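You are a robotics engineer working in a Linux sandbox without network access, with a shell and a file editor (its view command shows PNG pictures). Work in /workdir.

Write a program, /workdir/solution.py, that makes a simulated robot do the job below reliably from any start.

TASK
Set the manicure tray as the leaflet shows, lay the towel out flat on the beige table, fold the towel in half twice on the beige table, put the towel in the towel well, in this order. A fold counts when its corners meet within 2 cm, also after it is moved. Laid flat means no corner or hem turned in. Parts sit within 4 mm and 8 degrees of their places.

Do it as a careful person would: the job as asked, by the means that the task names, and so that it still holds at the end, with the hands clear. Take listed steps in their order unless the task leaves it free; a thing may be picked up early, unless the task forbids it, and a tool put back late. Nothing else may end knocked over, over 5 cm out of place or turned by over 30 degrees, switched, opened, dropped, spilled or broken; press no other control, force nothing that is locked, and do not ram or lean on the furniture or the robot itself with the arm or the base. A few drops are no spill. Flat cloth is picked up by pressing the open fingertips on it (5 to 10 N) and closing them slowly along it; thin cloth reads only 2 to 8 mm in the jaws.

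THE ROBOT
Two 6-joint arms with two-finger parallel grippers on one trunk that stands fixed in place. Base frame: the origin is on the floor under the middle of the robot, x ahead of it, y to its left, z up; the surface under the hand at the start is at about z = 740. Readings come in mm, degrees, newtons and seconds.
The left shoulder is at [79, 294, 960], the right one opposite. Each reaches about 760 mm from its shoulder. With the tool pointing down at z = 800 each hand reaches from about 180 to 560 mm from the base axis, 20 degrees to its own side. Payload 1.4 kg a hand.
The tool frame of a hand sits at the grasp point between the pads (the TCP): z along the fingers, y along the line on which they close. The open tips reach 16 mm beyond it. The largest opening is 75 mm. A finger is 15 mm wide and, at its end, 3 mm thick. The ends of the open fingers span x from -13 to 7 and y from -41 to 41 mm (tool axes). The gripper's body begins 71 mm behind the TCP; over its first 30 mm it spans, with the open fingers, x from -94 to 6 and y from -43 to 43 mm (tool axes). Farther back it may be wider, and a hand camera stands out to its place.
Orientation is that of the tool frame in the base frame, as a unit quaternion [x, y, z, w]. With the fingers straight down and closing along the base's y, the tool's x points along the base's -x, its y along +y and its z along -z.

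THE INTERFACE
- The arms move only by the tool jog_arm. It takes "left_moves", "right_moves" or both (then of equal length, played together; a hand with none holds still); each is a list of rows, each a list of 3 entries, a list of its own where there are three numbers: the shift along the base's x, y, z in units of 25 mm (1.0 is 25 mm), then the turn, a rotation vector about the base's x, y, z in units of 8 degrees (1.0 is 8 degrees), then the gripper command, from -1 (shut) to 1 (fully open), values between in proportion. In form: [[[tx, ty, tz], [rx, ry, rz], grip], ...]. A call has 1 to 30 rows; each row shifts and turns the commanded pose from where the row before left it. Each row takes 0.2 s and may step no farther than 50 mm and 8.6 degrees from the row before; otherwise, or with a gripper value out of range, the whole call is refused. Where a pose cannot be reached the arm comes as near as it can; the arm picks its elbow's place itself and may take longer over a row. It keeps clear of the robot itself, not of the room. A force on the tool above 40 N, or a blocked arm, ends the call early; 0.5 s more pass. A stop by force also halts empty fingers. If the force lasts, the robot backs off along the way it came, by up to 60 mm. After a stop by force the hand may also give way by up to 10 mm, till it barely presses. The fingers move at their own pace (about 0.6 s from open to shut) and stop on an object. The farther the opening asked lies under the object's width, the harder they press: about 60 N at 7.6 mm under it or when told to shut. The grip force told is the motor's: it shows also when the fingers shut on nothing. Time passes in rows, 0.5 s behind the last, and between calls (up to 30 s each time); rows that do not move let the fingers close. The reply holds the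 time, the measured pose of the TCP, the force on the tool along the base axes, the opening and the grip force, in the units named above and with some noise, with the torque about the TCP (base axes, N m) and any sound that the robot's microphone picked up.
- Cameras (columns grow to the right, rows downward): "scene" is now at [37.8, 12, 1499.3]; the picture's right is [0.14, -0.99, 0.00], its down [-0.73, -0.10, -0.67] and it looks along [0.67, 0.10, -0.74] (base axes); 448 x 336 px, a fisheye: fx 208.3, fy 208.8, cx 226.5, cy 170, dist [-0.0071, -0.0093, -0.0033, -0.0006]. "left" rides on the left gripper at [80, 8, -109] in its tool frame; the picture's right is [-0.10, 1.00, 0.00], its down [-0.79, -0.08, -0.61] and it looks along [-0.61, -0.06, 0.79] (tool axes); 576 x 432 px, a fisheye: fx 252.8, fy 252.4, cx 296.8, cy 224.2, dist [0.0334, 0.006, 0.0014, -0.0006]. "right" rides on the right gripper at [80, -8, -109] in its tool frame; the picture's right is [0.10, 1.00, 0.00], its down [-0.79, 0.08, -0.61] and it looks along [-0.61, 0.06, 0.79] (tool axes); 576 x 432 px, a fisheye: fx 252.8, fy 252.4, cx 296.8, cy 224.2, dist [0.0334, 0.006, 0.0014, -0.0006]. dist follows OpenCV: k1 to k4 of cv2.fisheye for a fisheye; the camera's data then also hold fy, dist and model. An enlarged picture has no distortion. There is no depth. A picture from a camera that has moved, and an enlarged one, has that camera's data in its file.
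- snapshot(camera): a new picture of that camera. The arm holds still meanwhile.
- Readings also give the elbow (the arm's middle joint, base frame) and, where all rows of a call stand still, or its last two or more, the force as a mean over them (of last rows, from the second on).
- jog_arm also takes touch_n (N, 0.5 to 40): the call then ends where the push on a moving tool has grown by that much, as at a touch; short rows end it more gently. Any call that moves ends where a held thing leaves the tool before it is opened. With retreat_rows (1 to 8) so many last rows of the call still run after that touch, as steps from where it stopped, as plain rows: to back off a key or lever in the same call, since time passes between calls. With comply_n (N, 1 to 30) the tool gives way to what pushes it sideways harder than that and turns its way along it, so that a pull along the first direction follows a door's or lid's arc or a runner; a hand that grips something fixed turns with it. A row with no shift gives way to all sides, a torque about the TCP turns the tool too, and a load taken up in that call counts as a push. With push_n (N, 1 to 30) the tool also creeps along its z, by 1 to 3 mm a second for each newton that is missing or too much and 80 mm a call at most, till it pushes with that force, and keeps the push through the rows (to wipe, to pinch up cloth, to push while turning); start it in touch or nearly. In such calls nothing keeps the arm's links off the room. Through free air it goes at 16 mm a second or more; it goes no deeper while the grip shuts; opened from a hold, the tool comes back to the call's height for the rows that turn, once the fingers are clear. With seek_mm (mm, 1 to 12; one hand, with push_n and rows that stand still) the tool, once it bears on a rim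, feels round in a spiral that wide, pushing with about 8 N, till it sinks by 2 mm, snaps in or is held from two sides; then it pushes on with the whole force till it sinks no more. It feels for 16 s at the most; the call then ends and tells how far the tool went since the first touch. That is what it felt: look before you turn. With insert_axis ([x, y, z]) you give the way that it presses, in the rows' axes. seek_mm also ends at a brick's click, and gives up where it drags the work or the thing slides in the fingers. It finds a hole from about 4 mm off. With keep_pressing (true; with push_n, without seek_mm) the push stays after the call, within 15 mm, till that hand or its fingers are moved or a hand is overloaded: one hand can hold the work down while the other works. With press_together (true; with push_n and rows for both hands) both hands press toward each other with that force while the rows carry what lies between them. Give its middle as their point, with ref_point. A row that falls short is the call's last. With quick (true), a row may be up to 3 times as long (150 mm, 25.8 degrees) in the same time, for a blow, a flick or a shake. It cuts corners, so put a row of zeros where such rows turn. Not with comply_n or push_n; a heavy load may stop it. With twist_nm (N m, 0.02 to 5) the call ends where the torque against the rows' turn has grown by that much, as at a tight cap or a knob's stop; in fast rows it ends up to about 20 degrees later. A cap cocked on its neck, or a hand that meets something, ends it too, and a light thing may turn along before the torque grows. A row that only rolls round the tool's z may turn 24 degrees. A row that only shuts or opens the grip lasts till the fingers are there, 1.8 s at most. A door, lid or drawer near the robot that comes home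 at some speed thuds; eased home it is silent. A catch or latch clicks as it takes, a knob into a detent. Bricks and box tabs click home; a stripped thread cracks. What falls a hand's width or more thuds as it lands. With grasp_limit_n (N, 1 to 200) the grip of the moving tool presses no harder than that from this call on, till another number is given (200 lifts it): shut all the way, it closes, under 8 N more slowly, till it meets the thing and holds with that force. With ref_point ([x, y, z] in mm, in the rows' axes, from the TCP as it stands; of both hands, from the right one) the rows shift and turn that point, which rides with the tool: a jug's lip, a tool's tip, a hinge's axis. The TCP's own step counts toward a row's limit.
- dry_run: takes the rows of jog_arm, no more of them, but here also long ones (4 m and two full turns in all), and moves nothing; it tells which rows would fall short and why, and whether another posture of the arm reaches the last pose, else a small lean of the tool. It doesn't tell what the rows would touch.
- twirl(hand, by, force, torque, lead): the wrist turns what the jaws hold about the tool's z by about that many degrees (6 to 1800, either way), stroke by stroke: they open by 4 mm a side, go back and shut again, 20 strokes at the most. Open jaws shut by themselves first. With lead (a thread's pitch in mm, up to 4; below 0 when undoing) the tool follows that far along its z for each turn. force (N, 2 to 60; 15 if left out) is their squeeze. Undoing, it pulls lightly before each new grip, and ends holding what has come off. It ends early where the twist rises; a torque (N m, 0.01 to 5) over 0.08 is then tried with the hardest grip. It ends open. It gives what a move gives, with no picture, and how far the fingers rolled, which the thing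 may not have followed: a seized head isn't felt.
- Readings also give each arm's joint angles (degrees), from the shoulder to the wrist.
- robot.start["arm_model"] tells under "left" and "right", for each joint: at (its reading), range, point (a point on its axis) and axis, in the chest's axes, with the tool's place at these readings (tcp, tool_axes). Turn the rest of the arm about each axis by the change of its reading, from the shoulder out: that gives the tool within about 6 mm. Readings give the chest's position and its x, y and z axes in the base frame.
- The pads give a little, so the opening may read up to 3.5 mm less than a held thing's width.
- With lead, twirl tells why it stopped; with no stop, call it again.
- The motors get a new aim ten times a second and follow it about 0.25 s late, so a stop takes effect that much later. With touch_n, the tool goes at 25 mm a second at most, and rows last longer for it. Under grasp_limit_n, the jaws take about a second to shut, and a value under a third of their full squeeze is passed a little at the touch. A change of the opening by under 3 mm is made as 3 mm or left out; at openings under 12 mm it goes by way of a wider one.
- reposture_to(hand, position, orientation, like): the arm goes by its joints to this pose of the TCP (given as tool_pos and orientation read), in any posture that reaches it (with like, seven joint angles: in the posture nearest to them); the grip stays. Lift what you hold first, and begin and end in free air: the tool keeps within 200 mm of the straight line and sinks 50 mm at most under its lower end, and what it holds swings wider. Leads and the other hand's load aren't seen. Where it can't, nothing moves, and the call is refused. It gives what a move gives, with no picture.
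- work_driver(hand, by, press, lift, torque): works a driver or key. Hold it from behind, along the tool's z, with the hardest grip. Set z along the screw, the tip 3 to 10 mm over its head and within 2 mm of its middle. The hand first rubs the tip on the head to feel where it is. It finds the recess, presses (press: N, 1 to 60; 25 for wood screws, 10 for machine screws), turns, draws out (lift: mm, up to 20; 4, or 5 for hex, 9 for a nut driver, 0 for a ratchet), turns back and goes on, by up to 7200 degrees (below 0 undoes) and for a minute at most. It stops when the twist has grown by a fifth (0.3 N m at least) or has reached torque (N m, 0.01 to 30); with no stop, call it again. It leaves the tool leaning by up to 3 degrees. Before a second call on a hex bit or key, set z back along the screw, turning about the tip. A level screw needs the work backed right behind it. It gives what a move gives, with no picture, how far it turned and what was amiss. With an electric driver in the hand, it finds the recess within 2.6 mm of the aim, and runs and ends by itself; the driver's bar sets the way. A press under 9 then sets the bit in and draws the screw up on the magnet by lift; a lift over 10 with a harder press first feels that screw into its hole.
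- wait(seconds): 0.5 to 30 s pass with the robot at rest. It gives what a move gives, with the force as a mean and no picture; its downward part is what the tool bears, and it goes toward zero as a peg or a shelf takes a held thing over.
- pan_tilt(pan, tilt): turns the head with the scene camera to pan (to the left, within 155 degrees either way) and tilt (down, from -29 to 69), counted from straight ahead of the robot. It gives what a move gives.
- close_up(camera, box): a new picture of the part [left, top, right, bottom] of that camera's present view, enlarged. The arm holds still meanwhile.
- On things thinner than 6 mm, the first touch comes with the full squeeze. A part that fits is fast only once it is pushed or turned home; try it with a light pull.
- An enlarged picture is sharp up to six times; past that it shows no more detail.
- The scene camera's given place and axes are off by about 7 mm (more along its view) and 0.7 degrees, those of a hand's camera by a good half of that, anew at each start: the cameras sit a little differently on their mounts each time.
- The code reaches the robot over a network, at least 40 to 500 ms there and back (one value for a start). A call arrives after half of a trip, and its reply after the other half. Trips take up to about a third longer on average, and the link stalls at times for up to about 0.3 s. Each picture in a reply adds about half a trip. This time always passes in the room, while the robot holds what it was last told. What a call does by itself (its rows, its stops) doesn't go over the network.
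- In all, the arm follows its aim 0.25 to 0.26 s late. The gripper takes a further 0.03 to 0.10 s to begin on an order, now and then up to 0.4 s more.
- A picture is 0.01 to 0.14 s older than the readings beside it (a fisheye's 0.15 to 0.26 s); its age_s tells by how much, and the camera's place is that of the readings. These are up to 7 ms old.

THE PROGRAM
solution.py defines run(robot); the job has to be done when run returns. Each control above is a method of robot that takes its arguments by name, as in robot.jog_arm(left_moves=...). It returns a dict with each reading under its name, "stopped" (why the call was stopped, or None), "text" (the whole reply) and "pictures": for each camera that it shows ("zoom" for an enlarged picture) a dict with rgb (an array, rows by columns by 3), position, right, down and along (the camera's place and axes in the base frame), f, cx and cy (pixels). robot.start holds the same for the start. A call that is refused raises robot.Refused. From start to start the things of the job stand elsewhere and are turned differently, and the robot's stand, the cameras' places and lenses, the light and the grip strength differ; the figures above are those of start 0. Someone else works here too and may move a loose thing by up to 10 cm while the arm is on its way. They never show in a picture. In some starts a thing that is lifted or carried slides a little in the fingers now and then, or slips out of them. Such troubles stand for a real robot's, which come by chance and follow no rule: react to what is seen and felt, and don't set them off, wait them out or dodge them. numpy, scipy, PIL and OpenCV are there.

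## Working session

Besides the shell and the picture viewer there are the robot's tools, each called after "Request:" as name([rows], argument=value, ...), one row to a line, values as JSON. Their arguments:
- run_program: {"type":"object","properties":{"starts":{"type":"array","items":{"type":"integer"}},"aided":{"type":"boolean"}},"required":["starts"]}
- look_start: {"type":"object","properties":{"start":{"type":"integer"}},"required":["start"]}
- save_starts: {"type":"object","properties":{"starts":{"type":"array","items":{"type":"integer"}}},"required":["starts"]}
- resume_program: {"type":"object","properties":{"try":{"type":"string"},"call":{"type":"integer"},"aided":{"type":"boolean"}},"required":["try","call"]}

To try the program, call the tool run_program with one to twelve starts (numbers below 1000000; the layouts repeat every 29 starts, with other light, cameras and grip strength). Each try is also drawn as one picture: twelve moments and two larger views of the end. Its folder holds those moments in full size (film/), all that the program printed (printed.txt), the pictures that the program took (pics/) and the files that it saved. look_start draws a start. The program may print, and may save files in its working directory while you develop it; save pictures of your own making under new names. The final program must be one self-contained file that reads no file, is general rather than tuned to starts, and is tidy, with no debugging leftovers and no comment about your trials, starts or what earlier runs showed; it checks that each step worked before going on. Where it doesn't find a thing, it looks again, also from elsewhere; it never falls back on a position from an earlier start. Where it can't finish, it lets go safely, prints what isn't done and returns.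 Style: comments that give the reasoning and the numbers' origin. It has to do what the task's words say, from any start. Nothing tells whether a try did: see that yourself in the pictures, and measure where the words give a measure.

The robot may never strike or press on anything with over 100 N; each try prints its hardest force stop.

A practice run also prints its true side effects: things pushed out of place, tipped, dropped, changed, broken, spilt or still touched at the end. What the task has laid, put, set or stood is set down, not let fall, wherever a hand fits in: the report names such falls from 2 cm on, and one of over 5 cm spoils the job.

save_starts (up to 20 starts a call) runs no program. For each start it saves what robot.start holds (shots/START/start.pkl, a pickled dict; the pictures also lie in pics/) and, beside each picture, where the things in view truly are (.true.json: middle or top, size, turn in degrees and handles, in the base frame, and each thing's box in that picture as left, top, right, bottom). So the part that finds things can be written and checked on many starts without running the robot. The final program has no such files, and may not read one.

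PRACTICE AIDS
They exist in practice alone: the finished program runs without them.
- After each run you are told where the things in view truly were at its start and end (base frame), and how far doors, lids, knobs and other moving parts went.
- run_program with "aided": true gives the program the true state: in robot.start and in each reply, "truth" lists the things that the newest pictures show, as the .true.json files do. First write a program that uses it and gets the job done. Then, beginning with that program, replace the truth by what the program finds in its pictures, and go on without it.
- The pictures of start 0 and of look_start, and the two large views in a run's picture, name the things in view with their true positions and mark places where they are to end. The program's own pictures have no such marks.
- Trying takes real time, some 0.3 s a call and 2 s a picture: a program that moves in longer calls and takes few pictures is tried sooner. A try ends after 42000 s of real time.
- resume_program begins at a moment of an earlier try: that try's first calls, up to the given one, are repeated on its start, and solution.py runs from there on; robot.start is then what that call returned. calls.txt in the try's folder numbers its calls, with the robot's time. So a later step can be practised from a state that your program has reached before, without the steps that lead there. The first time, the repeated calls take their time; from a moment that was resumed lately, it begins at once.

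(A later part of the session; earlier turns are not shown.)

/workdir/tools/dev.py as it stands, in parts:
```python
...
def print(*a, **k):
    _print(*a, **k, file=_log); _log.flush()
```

View /workdir/v/m.png

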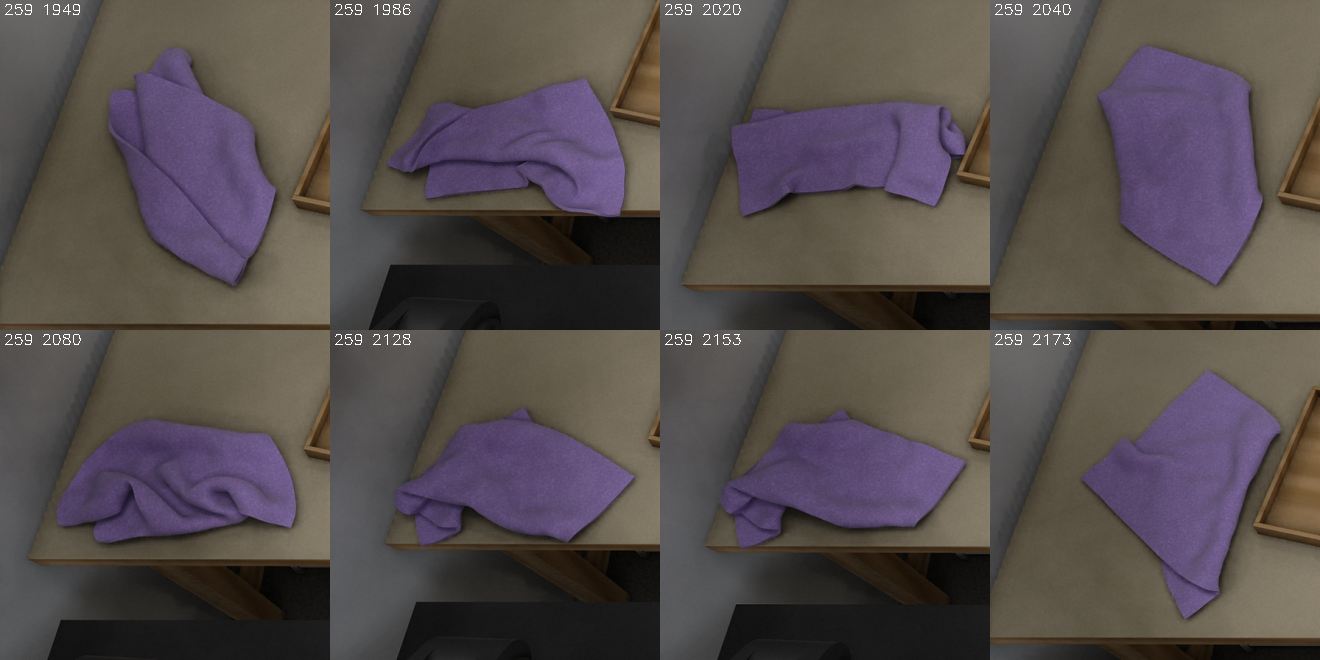

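```bash
cd /workdir && grep -n -i "block" src/*.py | cut -c1-190; grep -n "def block_shape" -A14 src/h_part.py; grep -n "def hole" -A14 src/j_set.py; python - <<'E'
import json,glob
f=sorted(glob.glob('shots/*/pics/*scene*.true.json'))[0]; t=json.load(open(f))
t=t if isinstance(t,list) else t.get('things',t)
for x in (t if isinstance(t,list) else [dict(v,name=k) for k,v in t.items()]):
    if 'block' in str(x.get('name')): print(x)
E
python tools/tpics.py v/m.png 088 259:0/16
```

```text
src/d_tray.py:12:    "block": (38.0, 122.0, 13.7, 13.7), "file": (90.0, 122.0, 9.2, 3.2),
src/h_part.py:79:def block_shape(depth):
src/h_part.py:90:    "block": block_shape(1.0),
src/j_set.py:3:ORDER = ("lotion", "cleanser", "block", "file", "cup", "jar", "pot", "pusher")      # the leaflet's steps 2 to 5, two parts each
src/j_set.py:209:        if name == "block":
src/j_set.py:211:            axes, shape = axes @ rz(90 * (abs(axes[1, 0]) > 0.7)), block_shape(width / 25)
src/j_set.py:304:            tipped = in_hole and goal.shape.half[1] > 10 and (count % 3 < 2 if name == "block" else count % 3 == 2)
79:def block_shape(depth):
80-    return Shape([(0, 11.3, "purple"), (1.2, 12.5, "purple"), (83.8, 12.5, "purple"), (85, 11.3, "purple")], ("purple", 42), (42, 56, 70), depth)
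81-
82-
83-# Measured in close-ups. A key is the paint that a part is looked for by, and the height of that paint's middle.
84-SHAPES = {
85-    "cleanser": Shape([(0, 13.9, "sky"), (1, 15.1, "sky"), (21, 15.4, "sky"), (51.6, 15.4, "blue"), (59, 15, "sky"), (62, 13.1, "sky"),
86-                       (65.5, 10.1, "sky"), (82.8, 10.1, "teal"), (84, 8.8, "teal")], ("blue", 36), (38, 48)),
87-    "lotion": Shape([(0, 16.7, "pink"), (1.4, 18.1, "pink"), (21.5, 18.4, "pink"), (66.8, 18.4, "magenta"), (73.4, 18, "pink"),
88-                     (76.4, 16.1, "pink"), (80.9, 10.1, "pink"), (97.5, 10.1, "white"), (99, 9, "white")], ("magenta", 44), (45, 60)),
89-    "file": Shape([(0, 8, "black"), (75, 8, "black"), (110, 8, "magenta")], ("magenta", 92), (60, 75, 92), 0.25),
90-    "block": block_shape(1.0),
91-    "jar": Shape([(0, 18.7, "white"), (1.5, 20.3, "white"), (31.7, 20.6, "white"), (31.7, 21, "yellow"), (42.8, 21, "yellow"),
92-                  (44, 20.1, "yellow")], ("yellow", 41), (36,)),
93-    "cup": Shape([(0, 21.6, "teal"), (0.4, 22.6, "teal"), (41, 24.4, "teal"), (42, 22.9, "teal lip"), (40.9, 21.5, "teal lip")],
55:    def hole(self, name, tray=None):
56-        R, p = tray or tray_pose(self.rig.tray)
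57-        return Thing(SHAPES[name], p + R @ at(HOLES[name], TRAY_FLOOR), R)
58-
59-    def is_set(self, name):
60-        part = self.finder.parts.get(name)
61-        return name in self.sure or (bool(part) and np.linalg.norm(part.p - self.hole(name).p) < 6 and part.tilt < 8)
62-
63-    def filled(self):
64-        return [name for name in ORDER if self.is_set(name)]
65-
66-    def follow_tray(self):
67-        """Looks whether the tray has been moved; what stands in it has then gone along."""
68-        rig, filled = self.rig, self.filled()
69-        rig.overview()
{'name': 'shine block', 'centre': [542.0, -382.0, 782.0], 'size': [25.0, 25.0, 85.0], 'yaw': 152.0, 'tilt': 0, 'foot_top_z': [740.0, 825.0], 'box': [322, 198, 334, 214]}
259 ['326', '351', '356', '423', '448', '453', '520', '620', '883', '900', '917', '934', '955', '976', '1015', '1063', '1096', '1115', '1150', '1171', '1192', '1213', '1234', '1255', '1288', '1309', '1330', '1351', '1375', '1396', '1434', '1471', '1492', '1528', '1549', '1570', '1603', '1620', '1636', '1652']
```

View /workdir/v/m.png

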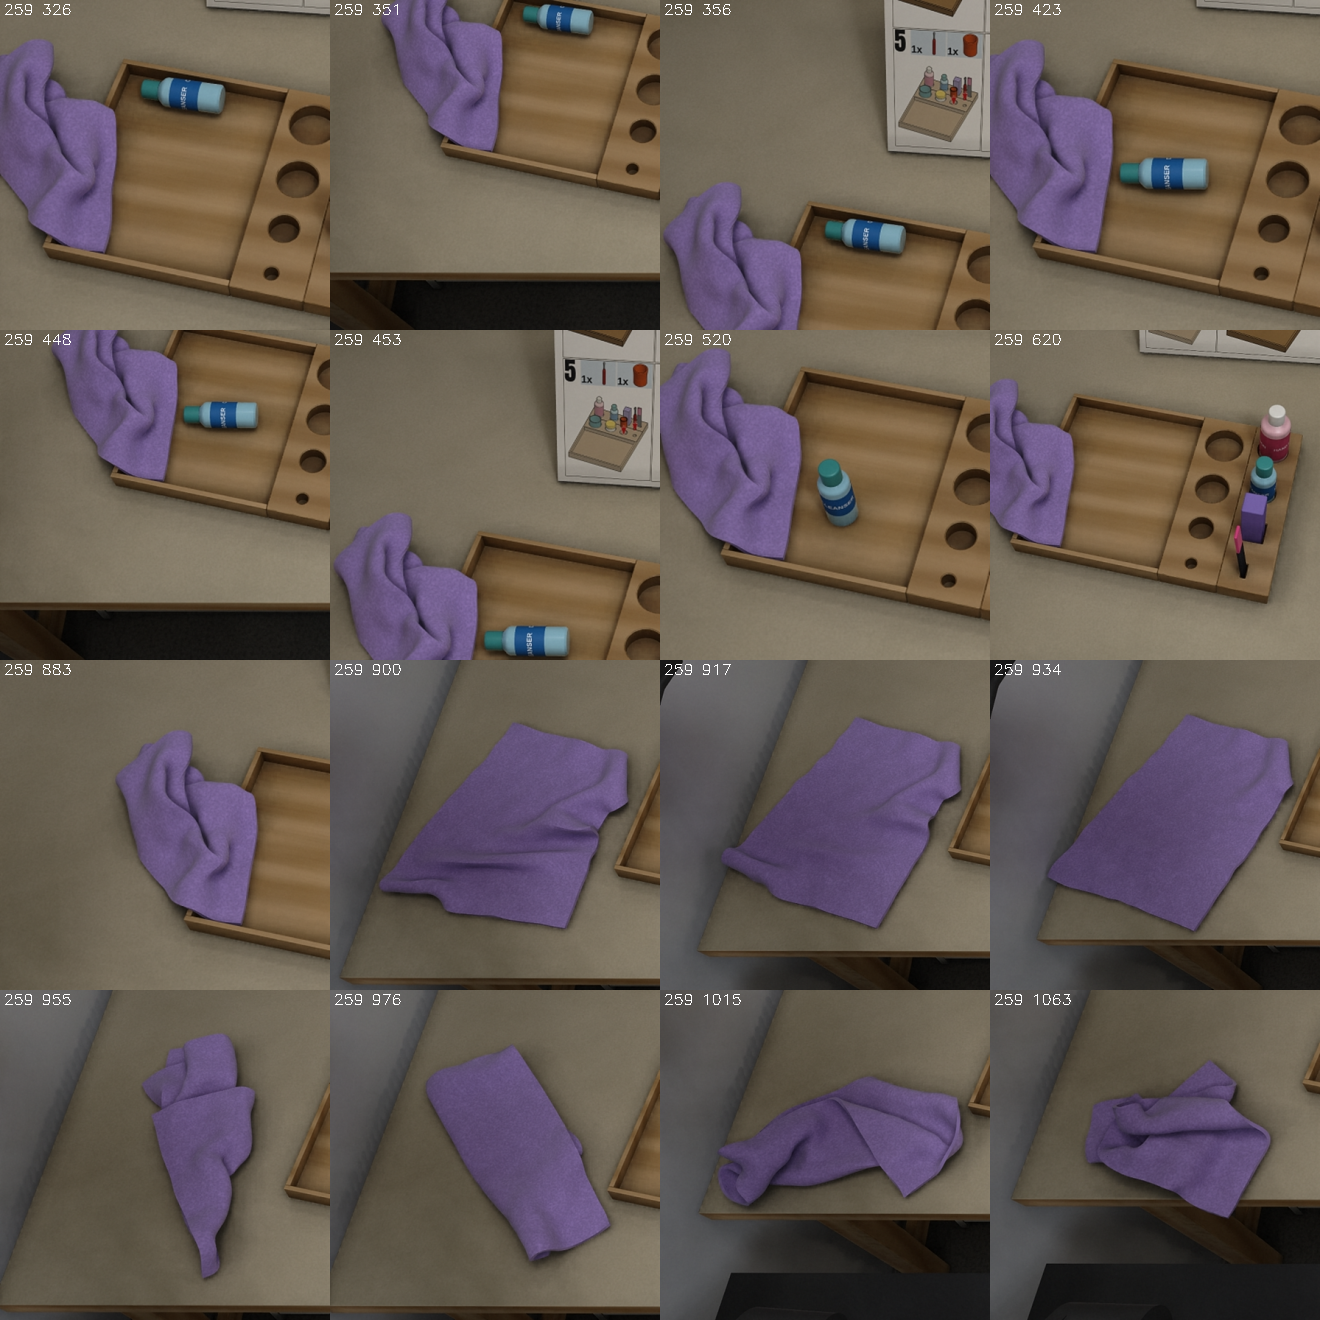

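```bash
cd /workdir && cmp solution.py /tmp/cand_088.py && echo same && wc -l solution.py && python -m py_compile solution.py && echo compiles && grep -n -i -E "open\(|pickle|np\.load|imread|imwrite|\.save\(|truth|debug|trial|start [0-9]|run [0-9]|TODO|XXX" solution.py | head -30; ls; ls -d */ | tail -30
```

```text
same
3210 solution.py
compiles
427:    todo = [{arm: (forward(arm.hand, plans[arm][0][k]), float(plans[arm][1][k])) for arm in arms}
429:    while todo:
431:        for step in todo:
450:        todo = steps[count:]
__pycache__
b.sh
bf.sh
e.sh
e42.sh
ends.txt
exp1.py
exp10.py
exp11.py
exp12.py
exp13.py
exp14.py
exp15.py
exp16.py
exp17.py
exp18.py
exp19.py
exp2.py
exp20.py
exp21.py
exp22.py
exp23.py
exp24.py
exp25.py
exp26.py
exp27.py
exp28.py
exp3.py
exp30.py
exp31.py
exp32.py
exp33.py
exp34.py
exp35.py
exp36.py
exp36r.py
exp37.py
exp38.py
exp39.py
exp4.py
exp40.py
exp41.py
exp42.py
exp43.py
exp5.py
exp6.py
exp7.py
exp8.py
exp9.py
fin.sh
last.sh
lg.sh
lib21.py
lib35.py
lib36.py
lib39.py
lib40.py
lib42.py
pics
r.sh
runs
s.sh
shots
sm.sh
solution.py
src
st.sh
start0
tools
v
var.sh
vv.sh
__pycache__/
pics/
runs/
shots/
src/
start0/
tools/
v/
```

```bash
cd /workdir && sed -n 1,80p solution.py && echo ... && tail -120 solution.py; python -m pyflakes solution.py 2>&1 | head
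```

```text
"""Sets the manicure tray, lays the towel flat, folds it twice and puts it in the towel well.

The tray's shape is known, so it serves as the target on which the arms and the cameras are calibrated.
Each part is then found, looked at again from the hand, and set in its hole. For the towel the program
looks at its outline, takes the step that this calls for, and looks again; a poor fold is opened and made anew.

Lengths are in mm and angles in degrees, in the base frame unless said otherwise.
"""
import contextlib
import math
import re

import cv2
import numpy as np
from scipy import ndimage, optimize, spatial
from scipy.sparse import csgraph
from scipy.spatial.transform import Rotation

TABLE_Z = 740.0
UP = np.array([0.0, 0.0, 1.0])
DOWN_TOOL = np.diag([-1.0, 1.0, -1.0])      # fingers down, closing along the base's y


def unit(v):
    v = np.asarray(v, float)
    return v / (np.linalg.norm(v) + 1e-12)


def at(xy, z):
    return np.array([xy[0], xy[1], z], float)


def direction(v):
    return np.degrees(np.arctan2(v[..., 1], v[..., 0]))


def left_of(v):
    return np.array([-v[1], v[0]])


def rot(vec):
    """Rotation matrix of a rotation vector in radians."""
    return cv2.Rodrigues(np.asarray(vec, float).reshape(3, 1))[0]


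def rotvec(R):
    return Rotation.from_matrix(R).as_rotvec()


def about(axis, deg):
    """Rotation matrices about a base axis, for one angle or an array of them."""
    c, s = np.cos(np.radians(deg)), np.sin(np.radians(deg))
    R, i, j = np.zeros(np.shape(deg) + (3, 3)), (axis + 1) % 3, (axis + 2) % 3
    R[..., axis, axis], R[..., i, i], R[..., j, j], R[..., j, i], R[..., i, j] = 1.0, c, c, s, -s
    return R


def rx(deg):
    return about(0, deg)


def ry(deg):
    return about(1, deg)


def rz(deg):
    return about(2, deg)


def combinations(*values):
    """Every combination of the given values, as one array for each."""
    return [grid.ravel() for grid in np.meshgrid(*values, indexing="ij")]


def wrap(deg, period=360.0):
    return (deg + period / 2) % period - period / 2


def tool_R(yaw=0.0, pitch=0.0, roll=0.0):
    """Tool axes: fingers down, tipped outward by pitch and sideways by roll, then turned by yaw."""
...
        way = [at(hold[0] + mm * hold[1], TABLE_Z + z) for mm, z in ((16, 45), (80, 108), (140, 72), (184, DROP))]
        self.hands.carry({self.arm: way}, 12, {self.arm: hold[1]}, 2)
        self.hands.let_go({self.arm: hold[1]})

    def square_up(self, outline):
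        """Taps the pile's open side beside the four corners, as one squares a deck of cards.

        The inner layers that stand out slide back. On the bare table the whole pile would slide."""
        corner, ahead, outward = self.near_corner(outline, -self.side)
        # Half way up the pile, its edge is a sixtieth nearer to the head than it seems. Of the 16 mm, about 10 spring back.
        edge = outline.points[outline.nearest(corner + 30 * ahead + 20 * outward)]
        self.hands.tap(edge - (edge - HEAD) / 60, -outward, TABLE_Z + TRAY_FLOOR, 16.0)

    def put_in_well(self, outline):
        """Carries the towel by its four hems, which keeps them in place, and lets its far end come down first and trail."""
        hands, floor = self.hands, TABLE_Z + TRAY_FLOOR
        middle, ahead, (length, _) = outline.rectangle()
        lever, hang, landings = length / 2 - PILE_DEPTH, length - PILE_DEPTH, []
        hold = middle - lever * ahead - PILE_SHIFT * self.side * left_of(ahead), ahead, PILE_DEPTH + 15, 4.7, 10
        for lead in (left_of(self.to_holes), -left_of(self.to_holes)):
            # The pile is laid 3 mm off the middle, which leaves room for a finger beside its corners.
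            goal = self.well + (lever - 3) * lead + (PILE_SHIFT - 3) * self.side * left_of(lead)
            way = [at(goal - back * hang * lead, floor + up * hang + 36) for back, up in LANDING]
            # The right arm has to pass over the parts, so it is only taken where it reaches much better.
            for arm, shoulder, cost in ((self.towel.left, LEFT_SHOULDER, 0), (self.towel.right, RIGHT_SHOULDER, 20)):
                end = max(way[1:], key=lambda point: np.linalg.norm(point[:2] - shoulder)), -lead
                landings.append((cost + min((pinch.cost for pinch in hands.pinches(arm, *hold, end)), default=np.inf), arm, way, end))
        landings.sort(key=lambda landing: landing[0])
        _, arm, _, end = landings[0]
        hands.take(arm, *hold, end, check=self.towel.still_there)
        over = hold[0] + 0.6 * hang * ahead
        hands.carry({arm: [at(hold[0] + 10 * ahead, TABLE_Z + 50), at(over, TABLE_Z + hang + 15), at(over, TABLE_Z + hang + 90)]}, 14, {arm: ahead}, 2)
        for way, (_, inward) in [landing[2:] for landing in landings if landing[1] is arm]:
            with contextlib.suppress(NoWay):
                hands.carry({arm: way[:1]}, 14, {arm: inward}, 2)
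                hands.carry({arm: way[1:]}, 12, {arm: inward}, 2, exact=True)
                self.heading = direction(inward)
                # Bearing on one finger, the soft wrist gives way by some 12 mm, which would push slack into the top layer.
                return hands.set_down(arm, at(way[-1], floor + 4.7 * LAYER), inward, 12.0, ("tray",))
        hands.carry({arm: [at(over, TABLE_Z + hang + 50), at(hold[0] - 20 * ahead, TABLE_Z + 36)]}, 12, {arm: ahead}, 2)
        hands.let_go({arm: -ahead})
        raise Trouble("the hand finds no way into the well")

    def choose(self, outline, done):
        """The next step, and with what; None once the towel is to stay in the well."""
        towel = self.towel
        on_tray = self.hands.on_tray = bool(self.rig.room.floor(outline.middle, 0.0) > TABLE_Z)
        outline.heading = self.heading * on_tray
        opening = self.folds > 0 and done[-1] in (towel.lay_flat, towel.draw_corner)
        folded, self.folds = self.folds > 0 and not opening, self.count_folds(outline)
        # A towel that still looks folded after it was opened has a corner caught underneath.
        self.opened = self.folds > 0 and (opening or self.opened)
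        if self.folds:
            stuck = self.opened or done[-4:] == [None] * 4 or (on_tray and not self.in_well(outline))
            # Only a pile that has spread is tapped, and only once: more would leave its lowest layer behind.
            if done[-1] == self.put_in_well and not stuck and outline.rectangle()[2][1] > FOLDED[2][1]:
                return self.square_up, (outline,)
            self.true = not self.opened and self.is_true(outline)
            back = (stuck or not self.true) and done[-6:] != [None] * 6 and self.unfolding(outline)
            # Folding anew takes up to 30 steps.
            if self.in_well(outline) and (not back or len(done) > MOST_STEPS - 30):
                return None
            self.redone += bool(back)
            if back:
                return back
            if not stuck:
                return self.second_fold if self.folds == 1 else self.put_in_well, (outline,)
        step, arguments = towel.next_step(outline, done, folded or self.opened or on_tray)
        if step == towel.lay_flat and towel.is_flat(outline) and towel.plan_hem(*arguments, self.site):
            return self.first_fold, arguments
        return step, arguments

    def finish(self):
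        """Looks, and takes the step that what it sees calls for, till the towel is in the well.

        Tells whether its corners are seen to meet there."""
        towel, done = self.towel, []
        while len(done) < MOST_STEPS and done[-14:] != [None] * 14:
            try:
                self.follow_tray()
                choice = self.choose(towel.look(), done)
                if not choice:
                    return self.true
                step, arguments = choice
                step(*arguments)
                done.append(step)
            except Trouble as trouble:
                print("Towel:", trouble)
                done.append(None)
                with contextlib.suppress(Trouble):
                    towel.put_down()
            if self.hands.held:
                raise Trouble("the towel cannot be laid down again")
        raise Trouble("the towel would not lie flat and fold")


def run(robot):
    rig, undone = Rig(robot), ["setting the tray", "laying the towel flat, folding it and putting it in the well"]
    try:
        rig.calibrate()
        setting = Setting(rig)
        setting.set_all()
        if setting.held:
            raise Trouble("a part cannot be set down anywhere")
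        setting.make_room()
        setting.stand_file_up()
        try:
            undone[1:] = [] if Folding(setting).finish() else ["bringing the towel's corners within 2 cm of each other"]
        except Trouble as trouble:
            print("Stopped:", trouble)
        # The work beside the tray may have shaken it, so the parts are looked at once more.
        upright = setting.stand_file_up()
        rig.rest_both()
        setting.check_set()
        undone[:1] = ["standing the %s in its hole" % name for name in ORDER if not setting.is_set(name) or (name == "file" and not upright)]
    except (Trouble, robot.Refused) as trouble:
        print("Stopped:", trouble)
    with contextlib.suppress(Trouble, robot.Refused):
        rig.rest_both()
    print("Not done: %s." % "; ".join(undone) if undone else "Done.")
python3.13: No module named pyflakes
```

```bash
cd /workdir && cat tools/eg.py; ls runs | tail -14; n=$(grep -n "def make_room" solution.py | cut -d: -f1); sed -n "$((n-45)),$((n+75))p" solution.py
```

```text
import sys,numpy as np,itertools
for l in sys.stdin:
    v=list(map(float,l.split()))
    if not v: continue
    c=np.array(v[1:]).reshape(4,3); d=lambda i,j,n=2: np.linalg.norm((c[i]-c[j])[:n])
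    print(int(v[0]),'L%d'%(v[0]%29),'strict %.1f'%max(d(i,j) for i,j in itertools.combinations(range(4),2)),'adjacent',[round(d(i,(i+1)%4)) for i in range(4)],'from mean %.1f'%np.linalg.norm(c[:,:2]-c[:,:2].mean(0),axis=1).max(),'3D %.0f'%max(d(i,j,3) for i,j in itertools.combinations(range(4),2)))
087_start5
087_start6
088_start250
088_start251
088_start252
088_start253
088_start254
088_start255
088_start256
088_start257
088_start258
088_start259
088_start260
088_start261
            self.failures[name] += 1
            if self.held:
                self.recover(name, move)

    def inspect(self, name):
        """A part's hole, and the part fitted in it, as the nearer hand sees them from above."""
        hole, finder = self.hole(name), self.finder
        for arm in sorted(self.rig.arms.values(), key=lambda arm: abs(hole.p[1] - 300 * SIDE[arm.hand])):
            with contextlib.suppress(Trouble):
                self.rig.rest_both()
                sight = finder.look_down_on(arm, hole.p)
                hole = self.hole(name, self.see_tray(sight, name))
                part = finder.footed(hole, [finder.closer(arm, sight, hole)])
                if part.quality > SEEN - 0.15:
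                    return hole, part
        return hole, None

    def check_set(self):
        """Looks whether the parts that were seen in their holes are still there; a hand looks for those that the head doesn't make out."""
        head = self.finder.head_sight(np.vstack([self.hole(name).corners() for name in ORDER]))
        for name in [name for name in ORDER if name in self.sure]:
            if self.finder.footed(self.hole(name), [head]).quality < SEEN - 0.05 and not self.inspect(name)[1]:
                self.sure.discard(name)
                self.finder.note(name, None)

    def stand_file_up(self):
        """The thin file may fall over in its slot by 5 degrees, which takes its middle 4 mm off; a push to within
        3 mm of upright makes it stand again. Tells whether it stands upright, after a push at two looks in a row."""
        # Its foot stays at the far wall, 0.8 mm off the middle, so the finger stops that much less than 2 mm before it.
        stop, pushed = {1: 1.2, -1: 1.2}, 0
        for count in range(14):
            hole, part = self.inspect("file")
            lean = (part.at(100) - hole.at(100)) @ hole.R[:, 1] if part else 0.0
            side = int(np.sign(lean)) if abs(lean) > 4.5 else 0
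            if not side and not pushed:
                return bool(part)
            if pushed:
                # If it has fallen back, the finger has to go farther; if it has gone over, less far.
                stop[pushed] -= 1.5 * pushed * side
            pushed, out = side, side * hole.R[:, 1]
            with contextlib.suppress(Trouble):
                if side:
                    self.push(hole.at(100) + stop[side] * out, out, 0.0, ("file",), count // 5)
        return False

    def make_room(self):
        """The towel is 260 mm wide and the hands need 60 mm on either side. If there is less between the tray and the
        wall, the tray is slid to the right: by 33 mm from its first place at the most, and not up to other things."""
        rig = self.rig
        # Setting the parts shifts it by a few mm; if it lies farther off, someone else has put it there.
        home = self.home if np.linalg.norm((self.home - rig.tray)[:2]) < 25 else rig.tray
        others = [solid for name, solid in self.room.solids.items() if name not in ORDER + ("tray",)]
        for count in range(3):
            corners = rig.tray_corners()
            rim = np.linspace(corners, np.roll(corners, 1, 0), 30).reshape(-1, 3) - 18 * UP
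            free = max((mm for mm in range(150) if all(solid.distance(rim - [0, mm / k, 0]).min() > 5 for solid in others for k in (1, 2))), default=0)
            # A push may go 15 mm farther than meant, so it is made in two parts.
            length = min(free, 20, rig.tray[1] - home[1] + 33, corners[:, 1].max() + 400 - rig.side)
            if length < 10:
                return
            # The finger pushes on the well's wall, as nearly in line with the tray's middle as may be.
            R, p = tray_pose(rig.tray)
            way, start = -R[1, :2], np.array([0.0, -5.0])
            wall = start + way * np.min((WELL_HALF + np.sign(way) * (WELL_CENTRE - start)) / (np.abs(way) + 1e-9))
            with contextlib.suppress(Trouble):
                self.push(p + R @ at(wall, TRAY_TOP - 10), np.array([0.0, 1.0, 0.0]), length, ("tray",), count)
            rig.rest_both()
            with contextlib.suppress(Trouble):
                self.follow_tray()

    def push(self, point, out, length, skip, count):
        """Brings a shut fingertip to a point 10 mm under the top of a face that looks toward out, and length mm farther.

        count varies the hand's posture from one attempt to the next."""
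        z, u, v = combinations(np.arange(-10, TIP + 1, 2), *[np.linspace(0, 1, 7)] * 2)
        finger = np.c_[7.5 - u * (15 + 0.8 * (TIP - z)), (2 * v - 1) * (3 + 0.4 * (TIP - z)), z - TIP]
        turn, pitch, roll = combinations(range(-40, 41, 20), range(0, 61, 15), range(-90, 91, 30))
        self.rig.rest_both()
        choices = []
        for arm in self.rig.arms.values():
            R = tool_R(arm.heading(point) + turn, pitch) @ rz(roll)
            own = finger @ np.swapaxes(R, 1, 2)
            reach = np.where((own[..., 2] < 10) & (np.abs(own @ np.cross(out, UP)) < 8), -own @ out, 0).max(1)
            p = point + reach[:, None] * out - R @ [-1.5, 0, TIP]
            cost = 0.2 * (pitch + np.abs(turn)) + reach + np.random.default_rng(count).uniform(0, 10 * count, len(p))
            for shift, moved in ((0 * UP, skip), (20 * out, skip), (20 * out + 40 * UP, skip), (-length * out, ORDER + skip)):
                joints = arm.inverse(p + shift, R)
                cost += strain(arm, joints) + 999 * (arm.margin(joints) < 1) + nearness(self.room.gaps(arm, joints, 0.0, moved))
            choices.append((cost.min(), arm, p[cost.argmin()], R[cost.argmin()]))
        cost, arm, p, R = min(choices, key=lambda choice: choice[0])
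        if cost > 999:
            raise NoWay("no finger gets there")
        end = p - length * out
        self.room.travel(arm, arm.inverse(p + 20 * out + 40 * UP, R), 0.0, then=[arm.inverse(end, R)])
        arm.through([(p + 20 * out, R)], step=8.0)
        arm.settle(p + 18 * out, R, mm=1.2, tries=3)
        arm.through([(end + out, R)], step=2.0)
        arm.settle(end, R, mm=0.8, tries=3)
        arm.through([(end + 4 * out, R)], step=1.0)
        arm.through([(end + 20 * out, R), (end + 20 * out + 40 * UP, R)], step=8.0)

    def set_all(self):
        """Sets the tray; before each part the head checks where the others are. Returns those that are not in their holes."""
        for _ in range(45):
            try:
                self.rig.rest_both()
                with contextlib.suppress(Trouble):
                    self.follow_tray()
                if all(name in self.sure or self.failures[name] >= 8 for name in ORDER):
                    self.check_set()
                names = [name for name in ORDER if name not in self.sure and self.failures[name] < 8]
                if names:
                    self.rig.look_round(self.finder.find_board)
                    for name in self.finder.survey(names):
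                        self.failures[name] += 3
                names = [name for name in names if not self.is_set(name)]
                if not names:
                    break
                self.advance(names)
            except Trouble as trouble:
                print("Tray:", trouble)
```

```bash
cd /workdir && d=$(ls -d runs/*088*259* 2>/dev/null || ls -d runs/088*/*259* 2>/dev/null); echo $d; ls $d; cat $d/printed.txt | head -40; wc -l $d/calls.txt
```

```text
runs/088_start259
calls.txt
film
film.png
pics
printed.txt
solution.py
Towel: the arm stopped: stopped in row 12 (left hand): the held thing left the tool; the commanded pose is now the measured one
Towel: the towel is not in view
Towel: the towel is not in view
Towel: the towel is not in view
Towel: the towel is not in view
Towel: the towel is not in view
Towel: the towel is not in view
Towel: the towel is not in view
Towel: the towel is not in view
Towel: the towel is not in view
Towel: the towel is not in view
Towel: the towel is not in view
Towel: the towel is not in view
Towel: the towel is not in view
Towel: the towel is not in view
Stopped: the towel would not lie flat and fold
Not done: laying the towel flat, folding it and putting it in the well.
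2362 runs/088_start259/calls.txt
```

```bash
cd /workdir && ls tools src; cat b.sh vv.sh fin.sh; cat exp43.py | head -80; ls shots | tr '\n' ' '; ls -d runs/*start{27,56,85,114,143,172,201,230,259} 2>/dev/null
```

```text
src:
a_geom.py
b_cam.py
c_edges.py
d_tray.py
e_arm.py
f_room.py
g_rig.py
h_part.py
i_find.py
j_set.py
m_cloth.py
n_towel.py
o_fold.py
z_main.py

tools:
after.py
build.py
chain.py
ck.py
common.py
comp.py
comp2.py
deltas.py
dev.py
devcloth.py
dumps.py
eg.py
endgap.py
ep.py
f1.py
f2.py
f3.py
f4.py
first.py
fold2.py
gaps.py
holds.py
kin0.py
lost.py
ls.py
mix.py
mock.py
mont.py
pick.py
pilefeat.py
piles.py
pj.py
plan_test.py
potplan.py
preg.py
preg2.py
pset.py
pshow.py
recal.py
refind.py
reg1.py
reg2.py
reg3.py
replay.py
rows.py
t1.py
t10.py
t11.py
t12.py
t13.py
t14.py
t2.py
t3.py
t4.py
t5.py
t6.py
t7.py
t8.py
t9.py
tpics.py
tr.py
wd.py
wellplan.py
wellplan2.py
#!/bin/bash
cd /workdir; python - > /tmp/cals.py <<'E'
import glob,pickle,numpy as np
L=lambda x: x.tolist() if isinstance(x,np.ndarray) else [L(y) for y in x] if isinstance(x,(list,tuple)) else x
d={f.split('start')[1].split('/')[0]:L(pickle.load(open(f,'rb'))) for f in sorted(glob.glob('runs/*/cal.pkl'))}
print('CALS=%r'%list(d.values()))
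E
cat /tmp/cals.py tools/devcloth.py $1 > /tmp/e.py; python tools/build.py /tmp/e.py $2
cd /workdir; b=${1:-$(ls runs | tail -1 | cut -c1-3)}; date; for d in runs/${b}_*; do echo "== ${d#*start} $(grep -E '^side' $d/log.txt): $(grep -E ' call [0-9]+ t [0-9]+ \[\[' $d/log.txt | awk '{printf "%.6s ", $1}')"; grep -E '^VAR|TROUBLE|EXC|STOP|^Towel|L 4 op' $d/log.txt | sed 's/^VAR //; s/, / /g' | cut -c1-170; done
#!/bin/bash
cd /workdir; cat src/[a-z]_*.py > solution.py; python -m pyflakes solution.py 2>/dev/null; python - <<'P'
import symtable,builtins,re
s=open('/workdir/solution.py').read(); compile(s,'s','exec')
top=symtable.symtable(s,'s','exec'); names={x.get_name() for x in top.get_symbols() if x.is_assigned() or x.is_imported() or x.is_namespace()}|set(dir(builtins))
def walk(t):
    for x in t.get_symbols():
        if x.is_global() and x.is_referenced() and x.get_name() not in names: print('UNDEFINED',x.get_name(),'in',t.get_name())
    for c in t.get_children(): walk(c)
walk(top)
for n in set(re.findall(r'def (\w+)',s))|set(re.findall(r'^([A-Z_]+)\b',s,re.M)):
    if len(re.findall(r'\b%s\b'%n,s))<2 and not n.startswith('__') and n!='run': print('UNUSED',n)
print(len(s.split('\n')),'lines, longest',max(map(len,s.split('\n'))), 'truth' in s, 'open(' in s)
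P
def offsets(robot,F,o,B):
    c=corners(robot,F.rig); _,ahead,outward=F.near_corner(o,-F.side); r=((c[[3-B,(B+2)%4,B^1],:2]-c[B,:2])@np.c_[outward,-ahead])
    return 'e %3.0f %3.0f side %s end %s gap %.0f %s'%(*(r[1:].mean(0)-r[0]/2),r[:,0].round().astype(int).tolist(),r[:,1].round().astype(int).tolist(),spatial.distance.pdist(c[:,:2]).max(),o.rectangle()[2].round().astype(int).tolist())
def follow(robot,F,force=0):
    T=F.towel; H=F.hands; choose=F.choose; st=dict(B=0,note='',force=force); tap=H.tap; true=F.is_true
    def choose2(o,done):
        last=getattr(T,'last',None); r=choose(o,done); c=corners(robot,F.rig)
        if F.folds==1: k=np.argsort(c[:,1]*F.side)[:2]; st['B']=k[c[k,2].argmin()]; print('VAR %-6.6s fold1 err %.1f %s'%(last,F.first_fold_error(o),F.true),np.sort(spatial.distance.pdist(c[:,:2]))[:2].round())
        if F.folds==2:
            w=''
            if H.on_tray:
                _,a,out=F.near_corner(o,-F.side); ax=np.c_[left_of(F.to_holes),F.to_holes]; ax=ax*np.sign([-a@ax[:,0],out@ax[:,1]]); q=(o.points-(o.points-HEAD)/40-F.well)@ax
                w='room %s %s skew %.0f'%((WELL_HALF-q.max(0)).round().astype(int),(WELL_HALF+q.min(0)).round().astype(int),math.degrees(math.asin(-a@ax[:,1])))
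            print('VAR %-6.6s'%last,offsets(robot,F,o,st['B']),'j %.0f'%F.second_fold_gap(o),w,st['note'])
        st['note']=''; return r
    def tap2(edge,way,floor,depth):
        st['note']='NOTAP'; saved={a:a.through for a in F.rig.arms.values()}
        for a,g in saved.items():
            def th(poses,a=a,g=g,**k):
                p0=a.pose()[0]; g(poses,**k)
                if k.get('step')==4.0:
                    p,R=a.pose(); st['note']='%s yaw %.0f tilt %.0f from %.0f to %.0f z %.0f'%(a.hand[0],wrap(direction(R[:,1])-direction(way),180),math.degrees(math.acos(min(1,-R[2,2]))),((p0+TIP*R[:,2])[:2]-edge)@way,((p+TIP*R[:,2])[:2]-edge)@way,p[2]-poses[0][0][2]); handpic(a,'tap')
            a.through=th
        try: tap(edge,way,floor,depth)
        finally:
            for a in saved: del a.through
    def true2(o):
        if F.folds==2 and st['force']: st['force']-=1; return False
        return true(o)
    F.choose=choose2; H.tap=tap2; F.is_true=true2
def towel_trial(robot,force,cap):
    robot=Counted(robot); rig=load_cal(robot); tell_stops(rig); S=fake_set(rig,robot)
    try:
        S.make_room(); F=Folding(S); T=F.towel; F.follow_tray(); spy(robot,T,False); watch(robot,T); follow(robot,F,force)
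        print('side',F.side); capped(T,cap)
        F.finish(); print('DONE')
    except (Trouble,SystemError) as e: print('TROUBLE',e)
    except Exception:
        import traceback; print('EXC',traceback.format_exc()[-700:])
def run(robot):
    k=int(robot.start['left_tool_pos'][0]*10)%4
    towel_trial(robot,int(k==3),13+3*(k==3))
0 1 10 11 12 13 14 15 16 17 18 19 2 20 21 22 23 232 235 24 25 26 27 28 29 3 30 31 4 5 6 7 8 9 runs/023_start27
runs/025_start27
runs/044_start27
runs/045_start27
runs/046_start27
runs/047_start27
runs/048_start27
runs/050_start27
runs/051_start27
runs/053_start27
runs/054_start27
runs/060_start143
runs/069_start172
runs/070_start27
runs/071_start230
runs/075_start230
runs/076_start230
runs/078_start27
runs/080_start27
runs/082_start27
runs/083_start27
runs/086_start27
runs/087_start27
runs/088_start259
```

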